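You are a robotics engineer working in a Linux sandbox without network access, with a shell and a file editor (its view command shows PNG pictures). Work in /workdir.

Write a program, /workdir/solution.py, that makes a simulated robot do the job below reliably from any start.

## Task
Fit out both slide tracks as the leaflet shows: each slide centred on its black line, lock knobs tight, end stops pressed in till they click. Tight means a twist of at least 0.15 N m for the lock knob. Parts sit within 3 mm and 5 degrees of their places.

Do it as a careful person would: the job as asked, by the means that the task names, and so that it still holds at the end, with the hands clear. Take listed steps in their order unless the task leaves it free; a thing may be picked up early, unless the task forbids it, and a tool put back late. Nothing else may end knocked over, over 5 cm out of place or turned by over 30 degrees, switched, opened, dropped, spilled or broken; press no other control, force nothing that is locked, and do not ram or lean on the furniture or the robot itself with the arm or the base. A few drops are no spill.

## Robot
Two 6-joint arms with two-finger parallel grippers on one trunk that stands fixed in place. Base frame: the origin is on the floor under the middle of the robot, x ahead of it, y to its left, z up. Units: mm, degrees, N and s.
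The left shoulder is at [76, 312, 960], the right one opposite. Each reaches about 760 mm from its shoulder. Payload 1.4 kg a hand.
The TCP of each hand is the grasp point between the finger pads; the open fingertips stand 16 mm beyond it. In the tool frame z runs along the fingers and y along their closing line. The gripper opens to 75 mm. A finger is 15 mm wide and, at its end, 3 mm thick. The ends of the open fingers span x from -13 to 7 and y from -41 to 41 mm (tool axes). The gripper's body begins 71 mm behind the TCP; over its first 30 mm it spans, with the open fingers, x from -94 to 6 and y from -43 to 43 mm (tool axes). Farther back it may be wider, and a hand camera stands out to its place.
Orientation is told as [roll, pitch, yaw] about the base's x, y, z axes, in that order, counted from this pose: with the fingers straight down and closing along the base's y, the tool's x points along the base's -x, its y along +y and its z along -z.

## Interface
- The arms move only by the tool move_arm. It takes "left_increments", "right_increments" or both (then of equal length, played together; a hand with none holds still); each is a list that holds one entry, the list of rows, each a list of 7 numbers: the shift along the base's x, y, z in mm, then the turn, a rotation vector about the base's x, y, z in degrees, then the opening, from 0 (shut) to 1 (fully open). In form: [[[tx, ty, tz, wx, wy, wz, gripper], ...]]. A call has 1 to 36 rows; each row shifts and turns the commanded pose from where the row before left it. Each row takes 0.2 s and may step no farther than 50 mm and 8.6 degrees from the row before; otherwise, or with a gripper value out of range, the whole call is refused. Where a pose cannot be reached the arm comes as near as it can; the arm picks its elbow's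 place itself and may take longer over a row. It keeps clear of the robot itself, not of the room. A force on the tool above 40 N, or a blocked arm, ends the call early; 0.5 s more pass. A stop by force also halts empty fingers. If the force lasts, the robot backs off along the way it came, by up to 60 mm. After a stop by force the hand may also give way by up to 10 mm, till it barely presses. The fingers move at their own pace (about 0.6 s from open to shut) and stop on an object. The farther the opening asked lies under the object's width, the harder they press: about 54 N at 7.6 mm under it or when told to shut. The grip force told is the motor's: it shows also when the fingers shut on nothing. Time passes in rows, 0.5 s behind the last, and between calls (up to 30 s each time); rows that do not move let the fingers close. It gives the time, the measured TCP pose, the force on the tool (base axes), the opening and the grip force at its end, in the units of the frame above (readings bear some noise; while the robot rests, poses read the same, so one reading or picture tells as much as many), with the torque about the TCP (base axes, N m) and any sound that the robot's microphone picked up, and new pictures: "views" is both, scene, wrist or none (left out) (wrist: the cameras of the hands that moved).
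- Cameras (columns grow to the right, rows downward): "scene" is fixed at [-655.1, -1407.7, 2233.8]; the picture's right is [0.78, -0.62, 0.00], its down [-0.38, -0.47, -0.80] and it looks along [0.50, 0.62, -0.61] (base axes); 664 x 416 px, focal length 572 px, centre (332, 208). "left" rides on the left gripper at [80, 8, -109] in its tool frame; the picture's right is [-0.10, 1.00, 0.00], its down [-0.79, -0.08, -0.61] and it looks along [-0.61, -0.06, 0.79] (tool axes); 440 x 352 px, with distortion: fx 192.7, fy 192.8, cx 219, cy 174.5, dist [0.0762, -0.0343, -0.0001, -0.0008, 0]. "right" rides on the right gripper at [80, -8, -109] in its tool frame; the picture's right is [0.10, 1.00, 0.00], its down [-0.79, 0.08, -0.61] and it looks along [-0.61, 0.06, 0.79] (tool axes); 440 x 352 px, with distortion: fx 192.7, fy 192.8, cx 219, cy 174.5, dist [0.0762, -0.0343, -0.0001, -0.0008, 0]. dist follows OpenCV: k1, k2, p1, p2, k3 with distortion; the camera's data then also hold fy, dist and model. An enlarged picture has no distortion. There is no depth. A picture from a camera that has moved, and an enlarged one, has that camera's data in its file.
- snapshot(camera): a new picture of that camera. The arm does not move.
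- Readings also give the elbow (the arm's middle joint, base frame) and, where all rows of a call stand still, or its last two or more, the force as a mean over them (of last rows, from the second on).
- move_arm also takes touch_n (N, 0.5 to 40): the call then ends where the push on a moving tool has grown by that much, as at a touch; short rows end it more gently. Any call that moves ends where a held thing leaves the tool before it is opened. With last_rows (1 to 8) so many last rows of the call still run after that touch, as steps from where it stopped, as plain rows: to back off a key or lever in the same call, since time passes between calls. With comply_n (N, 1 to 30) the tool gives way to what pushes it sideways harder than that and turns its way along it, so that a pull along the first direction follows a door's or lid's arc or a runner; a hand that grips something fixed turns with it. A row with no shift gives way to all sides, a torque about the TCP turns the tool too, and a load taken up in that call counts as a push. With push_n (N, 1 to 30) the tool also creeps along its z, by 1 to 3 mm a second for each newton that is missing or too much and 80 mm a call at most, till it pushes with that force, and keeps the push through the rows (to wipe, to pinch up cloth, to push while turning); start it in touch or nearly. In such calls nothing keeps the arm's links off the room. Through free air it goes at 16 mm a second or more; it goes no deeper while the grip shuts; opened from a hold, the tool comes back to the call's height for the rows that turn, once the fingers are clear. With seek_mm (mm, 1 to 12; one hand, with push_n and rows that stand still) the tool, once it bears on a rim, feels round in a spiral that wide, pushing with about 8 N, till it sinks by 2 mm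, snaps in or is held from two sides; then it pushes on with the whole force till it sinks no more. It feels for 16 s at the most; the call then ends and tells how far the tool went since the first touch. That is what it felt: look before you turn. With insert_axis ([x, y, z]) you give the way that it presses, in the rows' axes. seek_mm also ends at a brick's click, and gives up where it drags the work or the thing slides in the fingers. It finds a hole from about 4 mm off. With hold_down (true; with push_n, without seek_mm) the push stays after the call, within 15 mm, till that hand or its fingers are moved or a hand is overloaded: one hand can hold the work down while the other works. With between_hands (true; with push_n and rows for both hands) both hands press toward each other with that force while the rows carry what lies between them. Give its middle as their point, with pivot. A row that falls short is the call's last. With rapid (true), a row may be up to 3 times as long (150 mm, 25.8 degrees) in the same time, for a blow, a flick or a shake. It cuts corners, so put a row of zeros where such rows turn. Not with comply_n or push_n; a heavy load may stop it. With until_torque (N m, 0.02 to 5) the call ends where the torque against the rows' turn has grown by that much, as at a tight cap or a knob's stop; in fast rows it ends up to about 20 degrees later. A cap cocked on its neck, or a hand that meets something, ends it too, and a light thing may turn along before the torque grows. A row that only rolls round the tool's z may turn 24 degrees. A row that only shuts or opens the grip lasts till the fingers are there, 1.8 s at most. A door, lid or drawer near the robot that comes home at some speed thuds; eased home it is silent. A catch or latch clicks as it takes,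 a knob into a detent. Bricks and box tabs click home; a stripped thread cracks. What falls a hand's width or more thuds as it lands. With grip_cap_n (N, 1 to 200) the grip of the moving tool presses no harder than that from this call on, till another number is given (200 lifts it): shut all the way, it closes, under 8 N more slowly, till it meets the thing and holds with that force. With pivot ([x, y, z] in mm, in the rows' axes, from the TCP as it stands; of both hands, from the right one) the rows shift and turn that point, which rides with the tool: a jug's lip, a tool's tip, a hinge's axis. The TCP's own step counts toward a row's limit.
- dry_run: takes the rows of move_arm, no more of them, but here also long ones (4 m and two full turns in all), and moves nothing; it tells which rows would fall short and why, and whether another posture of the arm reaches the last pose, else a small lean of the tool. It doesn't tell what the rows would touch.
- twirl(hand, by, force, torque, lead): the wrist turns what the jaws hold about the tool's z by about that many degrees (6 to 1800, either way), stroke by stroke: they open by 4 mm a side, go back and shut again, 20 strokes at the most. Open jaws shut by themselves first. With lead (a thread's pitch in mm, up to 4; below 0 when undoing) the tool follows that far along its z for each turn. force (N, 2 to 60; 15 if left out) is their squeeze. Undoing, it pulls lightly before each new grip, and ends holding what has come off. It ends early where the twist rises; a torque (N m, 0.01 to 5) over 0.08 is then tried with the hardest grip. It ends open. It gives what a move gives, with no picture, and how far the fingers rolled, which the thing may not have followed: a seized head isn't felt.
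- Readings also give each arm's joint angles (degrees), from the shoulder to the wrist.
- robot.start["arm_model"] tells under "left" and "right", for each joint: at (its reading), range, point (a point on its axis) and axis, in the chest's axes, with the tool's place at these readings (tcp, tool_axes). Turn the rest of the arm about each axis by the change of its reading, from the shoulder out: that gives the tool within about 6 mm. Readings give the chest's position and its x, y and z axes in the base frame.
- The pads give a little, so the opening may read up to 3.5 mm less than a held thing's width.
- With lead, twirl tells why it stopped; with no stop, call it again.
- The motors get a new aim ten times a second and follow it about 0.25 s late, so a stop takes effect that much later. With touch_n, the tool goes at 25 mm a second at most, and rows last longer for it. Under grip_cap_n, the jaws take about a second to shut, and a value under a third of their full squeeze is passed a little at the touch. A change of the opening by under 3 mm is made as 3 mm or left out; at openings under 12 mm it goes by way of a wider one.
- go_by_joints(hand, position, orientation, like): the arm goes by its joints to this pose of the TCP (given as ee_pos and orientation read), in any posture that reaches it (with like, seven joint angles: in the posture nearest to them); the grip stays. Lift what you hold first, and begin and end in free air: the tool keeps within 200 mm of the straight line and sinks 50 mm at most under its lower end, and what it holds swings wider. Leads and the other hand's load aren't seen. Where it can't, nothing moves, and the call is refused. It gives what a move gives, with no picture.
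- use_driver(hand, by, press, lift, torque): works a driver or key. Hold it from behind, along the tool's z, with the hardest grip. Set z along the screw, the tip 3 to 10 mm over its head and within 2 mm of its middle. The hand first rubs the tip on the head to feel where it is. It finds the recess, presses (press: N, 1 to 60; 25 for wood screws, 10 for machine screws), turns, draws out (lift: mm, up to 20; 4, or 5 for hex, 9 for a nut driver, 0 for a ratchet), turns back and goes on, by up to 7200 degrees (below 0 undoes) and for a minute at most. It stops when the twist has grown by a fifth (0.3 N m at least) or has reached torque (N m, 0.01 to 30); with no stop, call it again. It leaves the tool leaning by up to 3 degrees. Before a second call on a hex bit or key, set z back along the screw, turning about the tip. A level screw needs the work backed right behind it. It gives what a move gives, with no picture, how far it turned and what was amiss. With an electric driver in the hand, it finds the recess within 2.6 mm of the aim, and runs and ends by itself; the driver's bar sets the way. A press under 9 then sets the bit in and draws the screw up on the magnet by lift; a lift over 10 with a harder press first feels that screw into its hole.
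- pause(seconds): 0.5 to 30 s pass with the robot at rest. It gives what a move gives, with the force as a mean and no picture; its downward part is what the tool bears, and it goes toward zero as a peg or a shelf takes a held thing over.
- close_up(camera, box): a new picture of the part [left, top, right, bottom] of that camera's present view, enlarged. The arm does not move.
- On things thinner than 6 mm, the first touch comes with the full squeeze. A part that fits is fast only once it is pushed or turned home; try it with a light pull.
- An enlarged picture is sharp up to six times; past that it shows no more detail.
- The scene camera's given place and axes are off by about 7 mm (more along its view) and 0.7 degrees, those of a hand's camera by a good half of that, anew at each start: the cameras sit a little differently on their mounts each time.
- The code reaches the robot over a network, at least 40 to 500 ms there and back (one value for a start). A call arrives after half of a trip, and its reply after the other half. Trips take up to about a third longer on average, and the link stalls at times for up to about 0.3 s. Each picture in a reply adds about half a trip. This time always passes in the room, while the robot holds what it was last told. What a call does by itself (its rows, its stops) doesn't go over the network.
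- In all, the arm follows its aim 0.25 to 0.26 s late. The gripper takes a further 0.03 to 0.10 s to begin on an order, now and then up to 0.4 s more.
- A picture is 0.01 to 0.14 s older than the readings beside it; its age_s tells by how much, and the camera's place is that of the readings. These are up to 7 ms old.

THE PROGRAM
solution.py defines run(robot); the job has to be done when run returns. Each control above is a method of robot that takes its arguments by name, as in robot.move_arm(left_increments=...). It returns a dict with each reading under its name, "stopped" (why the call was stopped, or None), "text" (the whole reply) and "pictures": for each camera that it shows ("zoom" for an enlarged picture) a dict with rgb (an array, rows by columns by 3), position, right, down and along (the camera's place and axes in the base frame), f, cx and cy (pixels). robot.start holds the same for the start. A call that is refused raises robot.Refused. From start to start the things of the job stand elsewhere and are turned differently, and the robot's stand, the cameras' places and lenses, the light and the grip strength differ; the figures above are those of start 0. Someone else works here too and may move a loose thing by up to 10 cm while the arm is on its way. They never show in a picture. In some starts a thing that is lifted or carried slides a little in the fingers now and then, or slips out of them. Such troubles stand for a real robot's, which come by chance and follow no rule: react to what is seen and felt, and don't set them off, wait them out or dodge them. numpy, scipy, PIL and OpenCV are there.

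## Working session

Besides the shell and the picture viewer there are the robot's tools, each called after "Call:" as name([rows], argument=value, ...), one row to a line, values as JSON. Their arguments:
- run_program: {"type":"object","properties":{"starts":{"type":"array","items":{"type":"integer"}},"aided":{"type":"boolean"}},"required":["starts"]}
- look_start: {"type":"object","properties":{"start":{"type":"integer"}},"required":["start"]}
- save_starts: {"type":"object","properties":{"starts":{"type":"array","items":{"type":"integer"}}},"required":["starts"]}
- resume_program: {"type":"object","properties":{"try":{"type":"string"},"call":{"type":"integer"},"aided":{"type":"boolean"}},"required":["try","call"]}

Start 0 reads:
time_s: 0.0
left_ee_pos: [251.3, 475.3, 961.3]
left_orientation: [0.6, 0.1, 0.2]
left_contact_force: [0.4, 0.1, -0.1]
left_torque: [0.06, 0.01, -0.04]
left_finger_gap: 75.0
left_finger_force: 0.1
left_joint angles: [-36.5, 4.6, 0.0, 104.1, 71.0, 90.5, -36.3]
left_elbow: [92.9, 323.9, 1222.9]
right_ee_pos: [273.3, -447.8, 1004.2]
right_orientation: [-0.8, -0.1, -0.1]
right_contact_force: [-0.9, -0.5, -0.3]
right_torque: [-0.03, 0.03, -0.01]
right_finger_gap: 75.0
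right_finger_force: 0.2
right_joint angles: [-29.5, 5.2, 0.0, 93.7, 80.7, 90.7, -29.4]
right_elbow: [98.1, -321.9, 1223.0]
chest position: [0.1, 0.2, 959.9]
chest axes: [[1.0, -0.0004, 0.0], [0.0004, 1.0, 0.0], [0.0, 0.0, 1.0]]
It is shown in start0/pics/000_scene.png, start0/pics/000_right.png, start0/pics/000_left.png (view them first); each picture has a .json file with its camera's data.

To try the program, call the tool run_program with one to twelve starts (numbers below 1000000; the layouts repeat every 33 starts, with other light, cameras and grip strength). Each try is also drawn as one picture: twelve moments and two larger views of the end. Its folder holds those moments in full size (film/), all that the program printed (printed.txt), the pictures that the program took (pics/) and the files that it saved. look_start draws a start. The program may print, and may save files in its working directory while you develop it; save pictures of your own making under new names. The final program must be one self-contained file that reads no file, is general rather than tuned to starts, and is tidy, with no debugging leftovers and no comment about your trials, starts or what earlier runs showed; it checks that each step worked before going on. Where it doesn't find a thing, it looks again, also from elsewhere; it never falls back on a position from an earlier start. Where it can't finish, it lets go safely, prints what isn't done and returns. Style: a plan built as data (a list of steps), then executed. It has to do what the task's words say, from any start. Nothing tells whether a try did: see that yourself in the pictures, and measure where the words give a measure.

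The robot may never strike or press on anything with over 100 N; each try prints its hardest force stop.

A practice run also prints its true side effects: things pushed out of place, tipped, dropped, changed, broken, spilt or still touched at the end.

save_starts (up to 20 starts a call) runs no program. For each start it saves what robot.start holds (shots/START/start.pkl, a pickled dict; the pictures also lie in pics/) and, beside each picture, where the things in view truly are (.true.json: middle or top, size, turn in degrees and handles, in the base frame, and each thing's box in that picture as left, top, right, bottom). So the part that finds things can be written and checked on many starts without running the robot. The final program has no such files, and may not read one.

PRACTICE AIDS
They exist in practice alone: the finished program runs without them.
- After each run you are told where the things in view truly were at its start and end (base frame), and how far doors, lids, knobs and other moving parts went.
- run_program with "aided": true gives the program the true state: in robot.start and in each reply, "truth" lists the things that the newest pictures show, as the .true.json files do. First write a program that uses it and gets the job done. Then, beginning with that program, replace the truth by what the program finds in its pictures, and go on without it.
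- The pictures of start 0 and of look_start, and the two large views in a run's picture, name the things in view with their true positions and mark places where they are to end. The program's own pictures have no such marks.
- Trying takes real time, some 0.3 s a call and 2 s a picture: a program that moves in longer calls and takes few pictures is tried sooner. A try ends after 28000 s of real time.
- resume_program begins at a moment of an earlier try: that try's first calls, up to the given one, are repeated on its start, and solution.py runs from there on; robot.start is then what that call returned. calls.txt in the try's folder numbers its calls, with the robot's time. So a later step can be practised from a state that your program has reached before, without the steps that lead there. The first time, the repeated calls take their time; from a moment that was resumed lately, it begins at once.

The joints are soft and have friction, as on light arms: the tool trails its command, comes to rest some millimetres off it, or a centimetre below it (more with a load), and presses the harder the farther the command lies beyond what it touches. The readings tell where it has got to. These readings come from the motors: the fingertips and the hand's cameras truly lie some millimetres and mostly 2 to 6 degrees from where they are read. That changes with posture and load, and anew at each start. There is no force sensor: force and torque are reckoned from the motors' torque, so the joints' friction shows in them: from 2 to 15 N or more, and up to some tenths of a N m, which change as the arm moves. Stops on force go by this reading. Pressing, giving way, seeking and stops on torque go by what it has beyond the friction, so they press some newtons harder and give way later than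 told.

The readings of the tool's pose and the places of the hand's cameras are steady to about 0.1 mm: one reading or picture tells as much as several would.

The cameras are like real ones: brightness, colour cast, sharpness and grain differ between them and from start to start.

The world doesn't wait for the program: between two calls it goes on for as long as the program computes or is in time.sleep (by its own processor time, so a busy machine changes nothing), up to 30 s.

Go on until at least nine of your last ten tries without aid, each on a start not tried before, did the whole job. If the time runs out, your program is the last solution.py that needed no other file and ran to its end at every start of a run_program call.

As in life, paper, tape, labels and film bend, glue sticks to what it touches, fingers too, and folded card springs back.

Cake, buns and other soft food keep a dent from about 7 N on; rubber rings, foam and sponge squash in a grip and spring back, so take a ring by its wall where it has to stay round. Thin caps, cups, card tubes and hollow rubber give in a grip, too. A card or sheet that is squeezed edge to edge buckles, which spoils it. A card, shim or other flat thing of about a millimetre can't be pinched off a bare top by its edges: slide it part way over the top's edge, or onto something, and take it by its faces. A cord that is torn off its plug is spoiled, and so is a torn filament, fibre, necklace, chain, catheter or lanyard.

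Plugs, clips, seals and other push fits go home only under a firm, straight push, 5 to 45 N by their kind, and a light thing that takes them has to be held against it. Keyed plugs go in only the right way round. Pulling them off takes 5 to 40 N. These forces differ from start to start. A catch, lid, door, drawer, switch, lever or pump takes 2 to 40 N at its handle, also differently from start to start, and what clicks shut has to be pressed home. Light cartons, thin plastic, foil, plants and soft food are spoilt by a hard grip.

```bash
cd /workdir; ls -laR . | head -50; for f in start0/pics/*.json; do echo $f; cat $f; echo; done; nproc; free -g; python3 -V
```

```text
.:
total 16
drwxr-xr-x  4 agent agent 4096 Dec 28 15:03 .
drwxr-xr-x 22 root  root  4096 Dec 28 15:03 ..
drwxr-xr-x  2 agent agent 4096 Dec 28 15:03 pics
drwxr-xr-x  3 agent agent 4096 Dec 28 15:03 start0

./pics:
total 8
drwxr-xr-x 2 agent agent 4096 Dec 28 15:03 .
drwxr-xr-x 4 agent agent 4096 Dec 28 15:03 ..

./start0:
total 12
drwxr-xr-x 3 agent agent 4096 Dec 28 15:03 .
drwxr-xr-x 4 agent agent 4096 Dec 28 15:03 ..
drwxr-xr-x 2 agent agent 4096 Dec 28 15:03 pics

./start0/pics:
total 964
drwxr-xr-x 2 agent agent   4096 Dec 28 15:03 .
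drwxr-xr-x 3 agent agent   4096 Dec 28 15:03 ..
-rw-r--r-- 1 agent agent    276 Jan  1  1970 000_left.json
-rw-r--r-- 1 agent agent 206505 Jan  1  1970 000_left.png
-rw-r--r-- 1 agent agent    278 Jan  1  1970 000_right.json
-rw-r--r-- 1 agent agent 256287 Jan  1  1970 000_right.png
-rw-r--r-- 1 agent agent    198 Jan  1  1970 000_scene.json
-rw-r--r-- 1 agent agent 499126 Jan  1  1970 000_scene.png
start0/pics/000_left.json
{"position": [171.7, 482.6, 1070.0], "right": [0.0952, 0.9954, 0.012], "down": [0.7881, -0.0827, 0.6099], "along": [0.6081, -0.0487, -0.7924], "f": 192.7, "cx": 219.0, "cy": 174.5, "fy": 192.8, "dist": [0.0762, -0.0343, -0.0001, -0.0008, 0], "model": "radial", "age_s": 0.033}
start0/pics/000_right.json
{"position": [193.2, -454.3, 1114.1], "right": [-0.0942, 0.9955, -0.0124], "down": [0.7863, 0.0821, 0.6124], "along": [0.6106, 0.0481, -0.7904], "f": 192.7, "cx": 219.0, "cy": 174.5, "fy": 192.8, "dist": [0.0762, -0.0343, -0.0001, -0.0008, 0], "model": "radial", "age_s": 0.033}
start0/pics/000_scene.json
{"position": [-655.1, -1407.7, 2233.8], "right": [0.7814, -0.624, 0.0], "down": [-0.3777, -0.4729, -0.7961], "along": [0.4968, 0.6221, -0.6052], "f": 571.5, "cx": 332.0, "cy": 208.0, "age_s": 0.077}
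2
               total        used        free      shared  buff/cache   available
Mem:               3           0           3           0           0           3
Swap:              0           0           0
Python 3.13.15
```

View /workdir/start0/pics/000_scene.png

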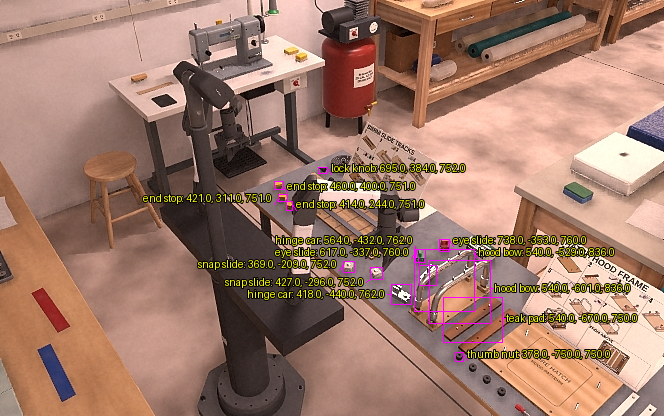

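View /workdir/start0/pics/000_right.png

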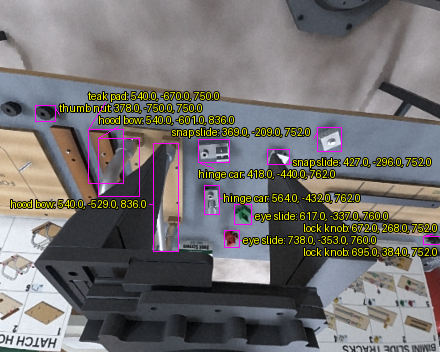

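View /workdir/start0/pics/000_left.png

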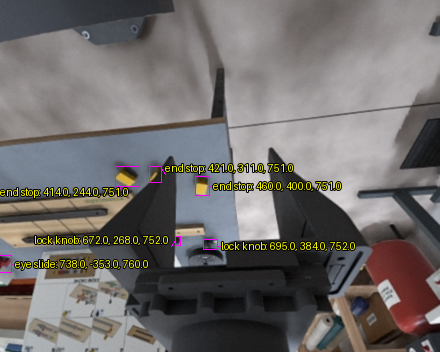

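Call:
save_starts(starts=[0,1,2,3,4,5,6,7,8,9,10,11,12,13,14,15,16,17,18,19])

```text
shots/0: start.pkl, pics/000_scene.true.json, pics/000_right.true.json, pics/000_left.true.json
shots/1: start.pkl, pics/000_scene.true.json, pics/000_right.true.json, pics/000_left.true.json
shots/2: start.pkl, pics/000_scene.true.json, pics/000_right.true.json, pics/000_left.true.json
shots/3: start.pkl, pics/000_scene.true.json, pics/000_right.true.json, pics/000_left.true.json
shots/4: start.pkl, pics/000_scene.true.json, pics/000_right.true.json, pics/000_left.true.json
shots/5: start.pkl, pics/000_scene.true.json, pics/000_right.true.json, pics/000_left.true.json
shots/6: start.pkl, pics/000_scene.true.json, pics/000_right.true.json, pics/000_left.true.json
shots/7: start.pkl, pics/000_scene.true.json, pics/000_right.true.json, pics/000_left.true.json
shots/8: start.pkl, pics/000_scene.true.json, pics/000_right.true.json, pics/000_left.true.json
shots/9: start.pkl, pics/000_scene.true.json, pics/000_right.true.json, pics/000_left.true.json
shots/10: start.pkl, pics/000_scene.true.json, pics/000_right.true.json, pics/000_left.true.json
shots/11: start.pkl, pics/000_scene.true.json, pics/000_right.true.json, pics/000_left.true.json
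shots/12: start.pkl, pics/000_scene.true.json, pics/000_right.true.json, pics/000_left.true.json
shots/13: start.pkl, pics/000_scene.true.json, pics/000_right.true.json, pics/000_left.true.json
shots/14: start.pkl, pics/000_scene.true.json, pics/000_right.true.json, pics/000_left.true.json
shots/15: start.pkl, pics/000_scene.true.json, pics/000_right.true.json, pics/000_left.true.json
shots/16: start.pkl, pics/000_scene.true.json, pics/000_right.true.json, pics/000_left.true.json
shots/17: start.pkl, pics/000_scene.true.json, pics/000_right.true.json, pics/000_left.true.json
shots/18: start.pkl, pics/000_scene.true.json, pics/000_right.true.json, pics/000_left.true.json
shots/19: start.pkl, pics/000_scene.true.json, pics/000_right.true.json, pics/000_left.true.json
```

Call:
look_start(start=1)

```text
time_s: 0.0
left_ee_pos: [273.6, 445.3, 955.4]
left_orientation: [0.2, 0.8, 0.1]
left_contact_force: [0.6, -0.7, -1.0]
left_torque: [0.03, 0.02, -0.04]
left_finger_gap: 75.0
left_finger_force: 0.0
left_joint angles: [-29.2, 6.0, 0.0, 104.0, 70.6, 90.5, -29.1]
left_elbow: [102.1, 323.2, 1222.9]
right_ee_pos: [296.6, -151.6, 988.4]
right_orientation: [0.5, 0.0, 0.1]
right_contact_force: [-0.3, 0.1, -0.3]
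right_torque: [0.02, 0.0, 0.02]
right_finger_gap: 75.0
right_finger_force: 0.1
right_joint angles: [27.7, 9.8, 0.0, 92.0, 78.0, 89.6, 27.6]
right_elbow: [116.8, -270.1, 1220.1]
chest position: [0.2, -0.1, 959.9]
chest axes: [[1.0, -0.0004, 0.0], [0.0004, 1.0, 0.0], [0.0, 0.0, 1.0]]
pictures: runs/002_start1/pics/000_scene.png, runs/002_start1/pics/000_right.png, runs/002_start1/pics/000_left.png
```

```bash
cd /workdir; ls -R shots/0 runs; cat shots/0/pics/000_scene.true.json; echo; cat shots/0/pics/000_right.true.json; echo; python3 -c "
import pickle
d=pickle.load(open('shots/0/start.pkl','rb'))
for k,v in d.items():
    if k!='pictures': print(k,repr(v))
for k,v in d['pictures'].items(): print(k,{a:(b if a!='rgb' else b.shape) for a,b in v.items()})
"; pip list 2>/dev/null
```

```text
runs:
002_start1

runs/002_start1:
pics

runs/002_start1/pics:
000_left.json
000_left.png
000_right.json
000_right.png
000_scene.json
000_scene.png

shots/0:
pics
start.pkl

shots/0/pics:
000_left.json
000_left.png
000_left.true.json
000_right.json
000_right.png
000_right.true.json
000_scene.json
000_scene.png
000_scene.true.json
{"time_s": 0.0, "things": [{"name": "snap slide", "centre": [427.0, -296.0, 752.0], "size": [32.0, 34.0, 25.0], "yaw": 169.0, "tilt": 0, "foot_top_z": [740.0, 765.0], "box": [370, 267, 382, 279]}, {"name": "hinge car", "centre": [418.0, -440.0, 762.0], "size": [62.0, 34.0, 44.0], "yaw": -78.0, "tilt": 0, "foot_top_z": [740.0, 784.0], "box": [391, 284, 411, 304]}, {"name": "eye slide", "centre": [617.0, -337.0, 760.0], "size": [32.0, 34.0, 40.0], "yaw": 50.0, "tilt": 0, "foot_top_z": [740.0, 780.0], "box": [415, 249, 425, 262]}, {"name": "snap slide", "centre": [369.0, -209.0, 752.0], "size": [32.0, 34.0, 25.0], "yaw": -52.0, "tilt": 0, "foot_top_z": [740.0, 765.0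], "box": [343, 261, 354, 272]}, {"name": "hinge car", "centre": [564.0, -432.0, 762.0], "size": [62.0, 34.0, 44.0], "yaw": -169.0, "tilt": 0, "foot_top_z": [740.0, 784.0], "box": [419, 265, 436, 285]}, {"name": "eye slide", "centre": [738.0, -353.0, 760.0], "size": [32.0, 34.0, 40.0], "yaw": -36.0, "tilt": 0, "foot_top_z": [740.0, 780.0], "box": [439, 239, 449, 251]}, {"name": "lock knob", "centre": [695.0, 384.0, 752.0], "size": [26.0, 26.0, 42.0], "yaw": 18.0, "tilt": 90, "foot_top_z": [735.0, 769.0], "box": [318, 167, 327, 173]}, {"name": "lock knob", "centre": [672.0, 268.0, 752.0], "size": [26.0, 26.0, 42.0], "yaw": 6.0, "tilt": 90, "foot_top_z": [735.0, 769.0]}, {"name": "end stop", "centre": [414.0, 244.0, 751.0], "size": [24.0, 34.0, 23.0], "yaw": -54.0, "tilt": 0, "foot_top_z": [740.0, 763.0], "box": [286, 201, 292, 210]}, {"name": "end stop", "centre": [421.0, 311.0, 751.0], "size": [24.0, 34.0, 23.0], "yaw": 43.0, "tilt": 0, "foot_top_z": [740.0, 763.0], "box": [278, 194, 287, 201]}, {"name": "end stop", "centre": [460.0, 400.0, 751.0], "size": [24.0, 34.0, 23.0], "yaw": -109.0, "tilt": 0, "foot_top_z": [740.0, 763.0], "box": [274, 181, 283, 189]}, {"name": "hood bow", "centre": [540.0, -529.0, 836.0], "size": [288.0, 28.0, 176.0], "yaw": 0.0, "tilt": 0, "foot_top_z": [748.0, 924.0], "box": [414, 249, 474, 311]}, {"name": "hood bow", "centre": [540.0, -601.0, 836.0], "size": [288.0, 28.0, 176.0], "yaw": 0.0, "tilt": 0, "foot_top_z": [748.0, 924.0], "box": [429, 260, 490, 323]}, {"name": "thumb nut", "centre": [378.0, -750.0, 750.0], "size": [24.0, 24.0, 20.0], "yaw": -90.0, "tilt": 0, "foot_top_z": [740.0, 760.0], "box": [455, 352, 463, 361]}, {"name": "teak pad", "centre": [540.0, -670.0, 750.0], "size": [36.0, 264.0, 20.0], "yaw": -90.0, "tilt": 0, "foot_top_z":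 [740.0, 760.0], "box": [443, 297, 502, 342]}]}
{"time_s": 0.0, "things": [{"name": "snap slide", "centre": [427.0, -296.0, 752.0], "size": [32.0, 34.0, 25.0], "yaw": 169.0, "tilt": 0, "foot_top_z": [740.0, 765.0], "box": [267, 149, 289, 164]}, {"name": "hinge car", "centre": [418.0, -440.0, 762.0], "size": [62.0, 34.0, 44.0], "yaw": -78.0, "tilt": 0, "foot_top_z": [740.0, 784.0], "box": [198, 139, 229, 162]}, {"name": "eye slide", "centre": [617.0, -337.0, 760.0], "size": [32.0, 34.0, 40.0], "yaw": 50.0, "tilt": 0, "foot_top_z": [740.0, 780.0], "box": [234, 204, 251, 224]}, {"name": "snap slide", "centre": [369.0, -209.0, 752.0], "size": [32.0, 34.0, 25.0], "yaw": -52.0, "tilt": 0, "foot_top_z": [740.0, 765.0], "box": [317, 127, 341, 151]}, {"name": "hinge car", "centre": [564.0, -432.0, 762.0], "size": [62.0, 34.0, 44.0], "yaw": -169.0, "tilt": 0, "foot_top_z": [740.0, 784.0], "box": [204, 185, 219, 214]}, {"name": "eye slide", "centre": [738.0, -353.0, 760.0], "size": [32.0, 34.0, 40.0], "yaw": -36.0, "tilt": 0, "foot_top_z": [740.0, 780.0], "box": [224, 230, 239, 247]}, {"name": "lock knob", "centre": [695.0, 384.0, 752.0], "size": [26.0, 26.0, 42.0], "yaw": 18.0, "tilt": 90, "foot_top_z": [735.0, 769.0], "box": [445, 242, 449, 251]}, {"name": "lock knob", "centre": [672.0, 268.0, 752.0], "size": [26.0, 26.0, 42.0], "yaw": 6.0, "tilt": 90, "foot_top_z": [735.0, 769.0], "box": [423, 236, 441, 244]}, {"name": "end stop", "centre": [414.0, 244.0, 751.0], "size": [24.0, 34.0, 23.0], "yaw": -54.0, "tilt": 0, "foot_top_z": [740.0, 763.0]}, {"name": "end stop", "centre": [421.0, 311.0, 751.0], "size": [24.0, 34.0, 23.0], "yaw": 43.0, "tilt": 0, "foot_top_z": [740.0, 763.0]}, {"name": "end stop", "centre": [460.0, 400.0, 751.0], "size": [24.0, 34.0, 23.0], "yaw": -109.0, "tilt":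 0, "foot_top_z": [740.0, 763.0]}, {"name": "hood bow", "centre": [540.0, -529.0, 836.0], "size": [288.0, 28.0, 176.0], "yaw": 0.0, "tilt": 0, "foot_top_z": [748.0, 924.0], "box": [153, 143, 178, 251]}, {"name": "hood bow", "centre": [540.0, -601.0, 836.0], "size": [288.0, 28.0, 176.0], "yaw": 0.0, "tilt": 0, "foot_top_z": [748.0, 924.0], "box": [98, 138, 139, 196]}, {"name": "thumb nut", "centre": [378.0, -750.0, 750.0], "size": [24.0, 24.0, 20.0], "yaw": -90.0, "tilt": 0, "foot_top_z": [740.0, 760.0], "box": [35, 105, 55, 121]}, {"name": "teak pad", "centre": [540.0, -670.0, 750.0], "size": [36.0, 264.0, 20.0], "yaw": -90.0, "tilt": 0, "foot_top_z": [740.0, 760.0], "box": [88, 129, 123, 183]}]}
stopped None
text 'time_s: 0.0\nleft_ee_pos: [251.3, 475.3, 961.3]\nleft_orientation: [0.6, 0.1, 0.2]\nleft_contact_force: [0.4, 0.1, -0.1]\nleft_torque: [0.06, 0.01, -0.04]\nleft_finger_gap: 75.0\nleft_finger_force: 0.1\nleft_joint angles: [-36.5, 4.6, 0.0, 104.1, 71.0, 90.5, -36.3]\nleft_elbow: [92.9, 323.9, 1222.9]\nright_ee_pos: [273.3, -447.8, 1004.2]\nright_orientation: [-0.8, -0.1, -0.1]\nright_contact_force: [-0.9, -0.5, -0.3]\nright_torque: [-0.03, 0.03, -0.01]\nright_finger_gap: 75.0\nright_finger_force: 0.2\nright_joint angles: [-29.5, 5.2, 0.0, 93.7, 80.7, 90.7, -29.4]\nright_elbow: [98.1, -321.9, 1223.0]\nchest position: [0.1, 0.2, 959.9]\nchest axes: [[1.0, -0.0004, 0.0], [0.0004, 1.0, 0.0], [0.0, 0.0, 1.0]]'
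time_s 0.0
left_ee_pos [251.3, 475.3, 961.3]
left_orientation [0.6, 0.1, 0.2]
left_contact_force [0.4, 0.1, -0.1]
left_torque [0.06, 0.01, -0.04]
left_finger_gap 75.0
left_finger_force 0.1
left_joint angles [-36.5, 4.6, 0.0, 104.1, 71.0, 90.5, -36.3]
left_elbow [92.9, 323.9, 1222.9]
right_ee_pos [273.3, -447.8, 1004.2]
right_orientation [-0.8, -0.1, -0.1]
right_contact_force [-0.9, -0.5, -0.3]
right_torque [-0.03, 0.03, -0.01]
right_finger_gap 75.0
right_finger_force 0.2
right_joint angles [-29.5, 5.2, 0.0, 93.7, 80.7, 90.7, -29.4]
right_elbow [98.1, -321.9, 1223.0]
chest position [0.1, 0.2, 959.9]
chest axes [[1.0, -0.0004, 0.0], [0.0004, 1.0, 0.0], [0.0, 0.0, 1.0]]
arm_model {'left': {'at': [-36.47, 4.62, 0.0, 104.1, 71.03, 90.54, -36.28], 'range': [[-148.0, 173.0], [-88.0, 118.0], [0.0, 0.0], [2.0, 175.0], [-88.0, 88.0], [2.0, 178.0], [-118.0, 118.0]], 'point': [[60.0, 300.0, -40.9], [76.1, 311.9, 0.0], [76.1, 311.9, 0.0], [93.2, 324.5, 263.1], [295.3, 473.9, 241.4], [327.3, 497.6, 167.5], [295.4, 474.5, 132.1]], 'axis': [[0.0, 0.0, -1.0], [-0.5945, 0.8041, 0.0], [0.0, 0.0, 0.0], [-0.5945, 0.8041, 0.0], [-0.5945, 0.8041, 0.0], [0.8041, 0.5944, 0.0043], [0.0021, -0.0101, 0.9999]], 'slides': [False, False, False, False, False, False, False], 'tcp': [251.2, 475.6, 1.2], 'tool_axes': [[-1.0, -0.0033, 0.0021], [-0.0033, 0.9999, 0.0101], [-0.0021, 0.0101, -0.9999]]}, 'right': {'at': [-29.48, 5.17, 0.0, 93.66, 80.72, 90.66, -29.36], 'range': [[-148.0, 173.0], [-88.0, 118.0], [0.0, 0.0], [2.0, 175.0], [-88.0, 88.0], [2.0, 178.0], [-118.0, 118.0]], 'point': [[60.0, -300.0, -40.9], [77.4, -309.8, 0.0], [77.4, -309.8, 0.0], [98.1, -321.5, 262.9], [316.9, -445.2, 284.6], [351.8, -464.9, 210.9], [317.5, -446.0, 175.3]], 'axis': [[0.0, 0.0, 1.0], [0.4921, 0.8706, 0.0], [0.0, 0.0, 0.0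], [0.4921, 0.8706, 0.0], [0.4921, 0.8706, 0.0], [-0.8705, 0.492, -0.0078], [0.0011, -0.0139, -0.9999]], 'slides': [False, False, False, False, False, False, False], 'tcp': [273.6, -447.7, 44.2], 'tool_axes': [[-1.0, 0.0021, -0.0011], [0.0021, 0.9999, -0.0139], [0.0011, -0.0139, -0.9999]]}}
scene {'position': array([ -655.1, -1407.7,  2233.8]), 'right': array([ 0.7814, -0.624 ,  0.    ]), 'down': array([-0.3777, -0.4729, -0.7961]), 'along': array([ 0.4968,  0.6221, -0.6052]), 'f': 571.5, 'cx': 332.0, 'cy': 208.0, 'age_s': 0.077, 'rgb': (416, 664, 3)}
right {'position': array([ 193.2, -454.3, 1114.1]), 'right': array([-0.0942,  0.9955, -0.0124]), 'down': array([0.7863, 0.0821, 0.6124]), 'along': array([ 0.6106,  0.0481, -0.7904]), 'f': 192.7, 'cx': 219.0, 'cy': 174.5, 'fy': 192.8, 'dist': array([ 0.0762, -0.0343, -0.0001, -0.0008,  0.    ]), 'model': 'radial', 'age_s': 0.033, 'rgb': (352, 440, 3)}
left {'position': array([ 171.7,  482.6, 1070. ]), 'right': array([0.0952, 0.9954, 0.012 ]), 'down': array([ 0.7881, -0.0827,  0.6099]), 'along': array([ 0.6081, -0.0487, -0.7924]), 'f': 192.7, 'cx': 219.0, 'cy': 174.5, 'fy': 192.8, 'dist': array([ 0.0762, -0.0343, -0.0001, -0.0008,  0.    ]), 'model': 'radial', 'age_s': 0.033, 'rgb': (352, 440, 3)}
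```

View /workdir/runs/002_start1/pics/000_scene.png

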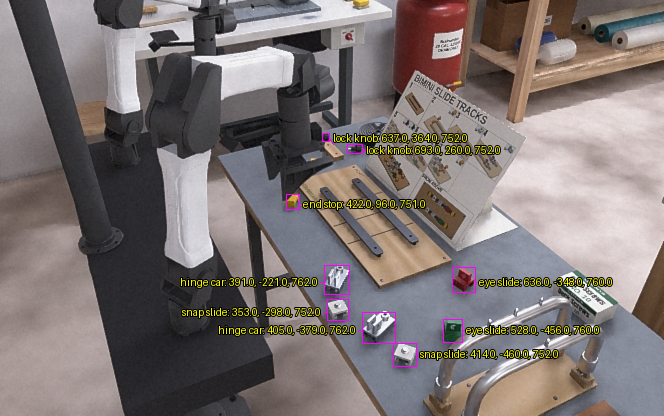

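View /workdir/runs/002_start1/pics/000_right.png

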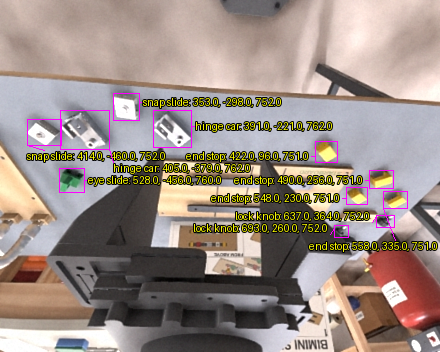

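```bash
cd /workdir; mkdir -p tmp; cat > tmp/mont.py <<'E'
import pickle, numpy as np
from PIL import Image
ims=[]
for s in range(20):
    d=pickle.load(open(f'shots/{s}/start.pkl','rb'))
    p=d['pictures']['scene']
    print(s,p['position'],p['f'],p['rgb'].shape,d['left_ee_pos'],d['right_ee_pos'],d['chest position'], d['pictures']['left']['f'],d['pictures']['left']['dist'])
    ims.append(p['rgb'])
for k in range(0,18,9):
    m=np.vstack([np.hstack(ims[k+i*3:k+i*3+3]) for i in range(3)])
    Image.fromarray(m).save(f'tmp/scenes{k}.png')
E
python3 tmp/mont.py
cat > solution.py <<'E'
def run(robot):
    robot.close_up(camera='scene', box=[380,65,530,250])
    robot.close_up(camera='scene', box=[385,70,495,150])
    robot.close_up(camera='scene', box=[385,110,495,190])
    robot.close_up(camera='scene', box=[425,110,535,190])
    robot.close_up(camera='scene', box=[395,165,505,245])
    robot.close_up(camera='scene', box=[295,160,465,295])
    robot.close_up(camera='scene', box=[340,215,450,285])
    robot.close_up(camera='scene', box=[315,260,425,370])
    robot.close_up(camera='scene', box=[420,260,500,350])
    robot.close_up(camera='scene', box=[280,125,390,215])
E
```

```text
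0 [ -655.1 -1407.7  2233.8] 571.5 (416, 664, 3) [251.3, 475.3, 961.3] [273.3, -447.8, 1004.2] [0.1, 0.2, 959.9] 192.7 [ 0.0762 -0.0343 -0.0001 -0.0008  0.    ]
1 [  -30.9 -1042.6  1612.1] 571.5 (416, 664, 3) [273.6, 445.3, 955.4] [296.6, -151.6, 988.4] [0.2, -0.1, 959.9] 192.7 [ 0.0762 -0.0343 -0.0001 -0.0008  0.    ]
2 [ 124.8  392.6 1830.5] 359.9 (416, 664, 3) [358.1, 338.3, 962.1] [303.0, -389.9, 990.3] [0.1, 0.0, 960.1] 192.7 [ 0.0762 -0.0343 -0.0001 -0.0008  0.    ]
3 [ -23.2  549.  2022. ] 571.5 (416, 664, 3) [320.2, 90.2, 963.1] [340.1, -198.5, 962.4] [-0.1, 0.2, 959.9] 192.7 [ 0.0762 -0.0343 -0.0001 -0.0008  0.    ]
4 [ 111.6 -922.3 1390.2] 554.5 (416, 664, 3) [295.4, 155.4, 1021.0] [256.2, -91.2, 1000.3] [-0.0, 0.1, 960.0] 192.7 [ 0.0762 -0.0343 -0.0001 -0.0008  0.    ]
5 [-289.4  846.3 2129.8] 571.5 (416, 664, 3) [270.6, 43.3, 963.3] [332.4, -212.0, 962.4] [0.2, 0.1, 959.9] 192.7 [ 0.0762 -0.0343 -0.0001 -0.0008  0.    ]
6 [-157.2 1060.3 2159.2] 571.5 (416, 664, 3) [317.7, 236.2, 1019.4] [268.6, -54.0, 962.7] [-0.2, -0.0, 960.0] 192.7 [ 0.0762 -0.0343 -0.0001 -0.0008  0.    ]
7 [-231.2 1031.9 2249.4] 571.5 (416, 664, 3) [354.0, 311.4, 961.9] [294.8, -413.7, 985.8] [0.1, -0.1, 959.8] 192.7 [ 0.0762 -0.0343 -0.0001 -0.0008  0.    ]
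8 [ -245.  -1031.4  1583.2] 571.5 (416, 664, 3) [275.6, 442.3, 960.3] [349.5, -184.8, 963.0] [0.2, 0.0, 960.1] 192.7 [ 0.0762 -0.0343 -0.0001 -0.0008  0.    ]
9 [-286.7 -840.7 2151.5] 571.5 (416, 664, 3) [195.3, 521.3, 991.2] [271.1, -34.7, 962.4] [0.0, 0.1, 960.0] 192.7 [ 0.0762 -0.0343 -0.0001 -0.0008  0.    ]
10 [-274.7  894.7 2251. ] 571.5 (416, 664, 3) [313.2, 239.0, 1022.7] [298.8, -400.7, 958.9] [0.1, -0.0, 960.0] 192.7 [ 0.0762 -0.0343 -0.0001 -0.0008  0.    ]
11 [ 230.2  769.2 1440. ] 494.0 (416, 664, 3) [290.1, 166.8, 994.8] [280.7, -432.8, 958.8] [0.1, 0.0, 959.9] 192.7 [ 0.0762 -0.0343 -0.0001 -0.0008  0.    ]
12 [  64.8 1220.  1271.3] 571.5 (416, 664, 3) [260.0, 82.1, 989.4] [333.4, -211.1, 962.4] [-0.1, 0.0, 959.9] 192.7 [ 0.0762 -0.0343 -0.0001 -0.0008  0.    ]
13 [ -384.1 -1092.   1938.5] 571.5 (416, 664, 3) [289.8, 164.6, 1018.0] [270.6, -27.6, 963.5] [0.1, -0.1, 960.1] 192.7 [ 0.0762 -0.0343 -0.0001 -0.0008  0.    ]
14 [ 123.1  589.5 1707.3] 386.3 (416, 664, 3) [298.2, 256.7, 961.7] [297.8, -400.1, 981.9] [-0.1, 0.0, 960.0] 192.7 [ 0.0762 -0.0343 -0.0001 -0.0008  0.    ]
15 [-329.1 -797.3 2254.3] 571.5 (416, 664, 3) [340.7, 197.8, 962.7] [307.7, -127.4, 996.3] [0.0, 0.2, 960.0] 192.7 [ 0.0762 -0.0343 -0.0001 -0.0008  0.    ]
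16 [ -416.3 -1000.3  2099.2] 571.5 (416, 664, 3) [277.2, 439.3, 996.4] [245.4, -482.6, 960.9] [0.1, -0.1, 960.1] 192.7 [ 0.0762 -0.0343 -0.0001 -0.0008  0.    ]
17 [-184.8  954.9 2234.9] 571.5 (416, 664, 3) [345.4, 236.3, 961.8] [289.2, -421.4, 959.6] [-0.1, -0.2, 960.0] 192.7 [ 0.0762 -0.0343 -0.0001 -0.0008  0.    ]
18 [  42.8  292.9 2112.9] 571.5 (416, 664, 3) [318.7, 94.9, 963.0] [350.3, -182.1, 962.3] [-0.0, -0.2, 960.2] 192.7 [ 0.0762 -0.0343 -0.0001 -0.0008  0.    ]
19 [ -61.5  503.5 1956.4] 561.8 (416, 664, 3) [270.9, -22.3, 964.0] [260.7, -339.3, 961.2] [-0.0, 0.0, 960.1] 192.7 [ 0.0762 -0.0343 -0.0001 -0.0008  0.    ]
```

Call:
run_program(starts=[1], aided=true)

```text
start 1: the program ran to its end; ended at 7 s after 10 calls; force stops 0; side effects: none; picture: runs/003_start1/film.png
truly, at the start (base frame, mm): snap slide middle [353.0, -298.0, 752.0], turned -95.0 degrees; hinge car middle [391.0, -221.0, 762.0], turned 42.0 degrees; eye slide middle [528.0, -456.0, 760.0], turned -33.0 degrees; snap slide middle [414.0, -460.0, 752.0], turned -140.0 degrees; hinge car middle [405.0, -379.0, 762.0], turned 22.0 degrees; eye slide middle [636.0, -348.0, 760.0], turned -76.0 degrees; lock knob middle [637.0, 364.0, 752.0], turned 74.0 degrees; lock knob middle [693.0, 260.0, 752.0], turned 75.0 degrees; end stop middle [422.0, 96.0, 751.0], turned 139.0 degrees; end stop middle [490.0, 256.0, 751.0], turned -148.0 degrees; end stop middle [548.0, 230.0, 751.0], turned 146.0 degrees; end stop middle [558.0, 335.0, 751.0], turned -123.0 degrees
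truly, at the end (base frame, mm): snap slide middle [353.0, -298.0, 752.0], turned -95.0 degrees; hinge car middle [391.0, -221.0, 762.0], turned 42.0 degrees; eye slide middle [528.0, -456.0, 760.0], turned -33.0 degrees; snap slide middle [414.0, -460.0, 752.0], turned -140.0 degrees; hinge car middle [405.0, -379.0, 762.0], turned 22.0 degrees; eye slide middle [636.0, -348.0, 760.0], turned -76.0 degrees; lock knob middle [637.0, 364.0, 752.0], turned 74.0 degrees; lock knob middle [693.0, 260.0, 752.0], turned 75.0 degrees; end stop middle [422.0, 96.0, 751.0], turned 139.0 degrees; end stop middle [490.0, 256.0, 751.0], turned -148.0 degrees; end stop middle [548.0, 230.0, 751.0], turned 146.0 degrees; end stop middle [558.0, 335.0, 751.0], turned -123.0 degrees
```

```bash
cd /workdir; ls -R runs/003_start1; cat runs/003_start1/calls.txt; cat runs/003_start1/pics/001*.json; python3 -c "
from PIL import Image; import glob
for f in sorted(glob.glob('runs/003_start1/pics/*.png')): print(f, Image.open(f).size)"
```

```text
runs/003_start1:
calls.txt
film
film.png
pics
printed.txt
solution.py

runs/003_start1/film:
00_0s.png
01_0s.png
02_0s.png
03_5s.png
04_5s.png
05_5s.png
06_5s.png
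07_5s.png
08_5s.png
09_7s.png
10_7s.png
11_7s.png

runs/003_start1/pics:
000_left.json
000_left.png
000_right.json
000_right.png
000_scene.json
000_scene.png
001_zoom.json
001_zoom.png
002_zoom.json
002_zoom.png
003_zoom.json
003_zoom.png
004_zoom.json
004_zoom.png
005_zoom.json
005_zoom.png
006_zoom.json
006_zoom.png
007_zoom.json
007_zoom.png
008_zoom.json
008_zoom.png
010_zoom.json
010_zoom.png
011_zoom.json
011_zoom.png
1 0.3 s close_up
2 0.9 s close_up
3 1.6 s close_up
4 2.3 s close_up
5 3.1 s close_up
6 3.7 s close_up
7 4.4 s close_up
8 5.1 s close_up
9 5.8 s close_up
10 6.6 s close_up
{"position": [-30.9, -1042.6, 1612.1], "right": [0.8912, -0.4537, 0.0], "down": [-0.2635, -0.5175, -0.8141], "along": [0.3694, 0.7255, -0.5807], "f": 1285.0, "cx": 55.4, "cy": 321.6, "age_s": 0.03}runs/003_start1/pics/000_left.png (440, 352)
runs/003_start1/pics/000_right.png (440, 352)
runs/003_start1/pics/000_scene.png (664, 416)
runs/003_start1/pics/001_zoom.png (664, 416)
runs/003_start1/pics/002_zoom.png (664, 416)
runs/003_start1/pics/003_zoom.png (664, 416)
runs/003_start1/pics/004_zoom.png (664, 416)
runs/003_start1/pics/005_zoom.png (664, 416)
runs/003_start1/pics/006_zoom.png (664, 416)
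runs/003_start1/pics/007_zoom.png (664, 416)
runs/003_start1/pics/008_zoom.png (664, 416)
runs/003_start1/pics/010_zoom.png (664, 416)
runs/003_start1/pics/011_zoom.png (664, 416)
```

View /workdir/tmp/scenes0.png

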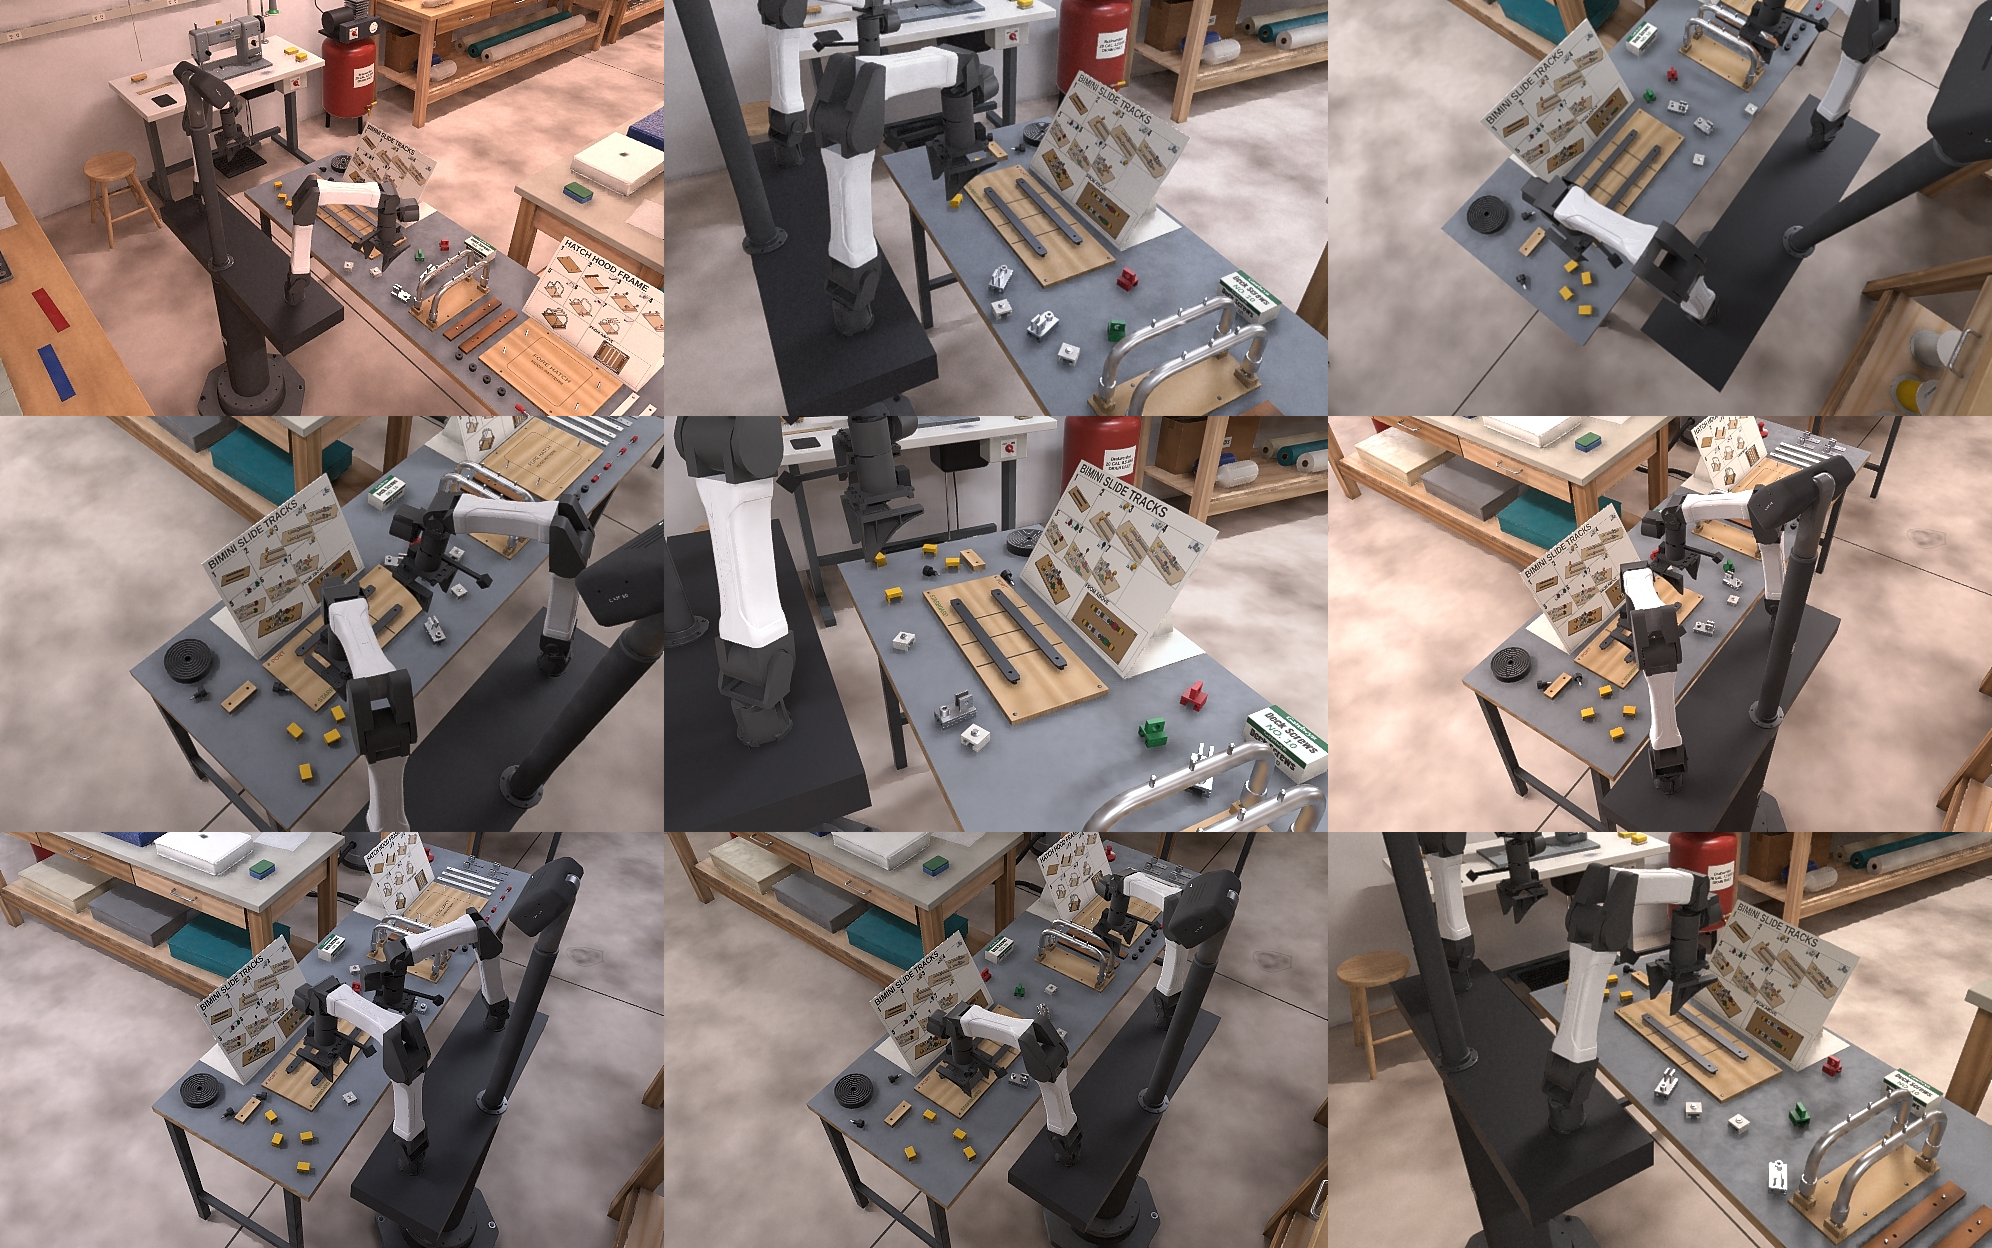

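```bash
cd /workdir; cat > tmp/m.py <<'E'
import sys, numpy as np
from PIL import Image, ImageDraw
# usage: m.py out cols scale files...
out,cols,sc=sys.argv[1],int(sys.argv[2]),float(sys.argv[3])
fs=sys.argv[4:]
ims=[Image.open(f).convert('RGB') for f in fs]
ims=[i.resize((int(i.width*sc),int(i.height*sc)),Image.LANCZOS) for i in ims]
w=max(i.width for i in ims);h=max(i.height for i in ims)
rows=(len(ims)+cols-1)//cols
M=Image.new('RGB',(w*cols,h*rows))
for k,i in enumerate(ims):
    ImageDraw.Draw(i).text((3,3),fs[k].split('/')[-1],fill=(255,255,0))
    M.paste(i,(k%cols*w,k//cols*h))
M.save(out)
E
P=runs/003_start1/pics; python3 tmp/m.py tmp/a.png 2 1.4 $P/002_zoom.png $P/003_zoom.png $P/004_zoom.png $P/005_zoom.png;  python3 tmp/m.py tmp/b.png 2 1.2 $P/006_zoom.png $P/007_zoom.png $P/008_zoom.png $P/010_zoom.png $P/011_zoom.png
```

```text
(no output)
```

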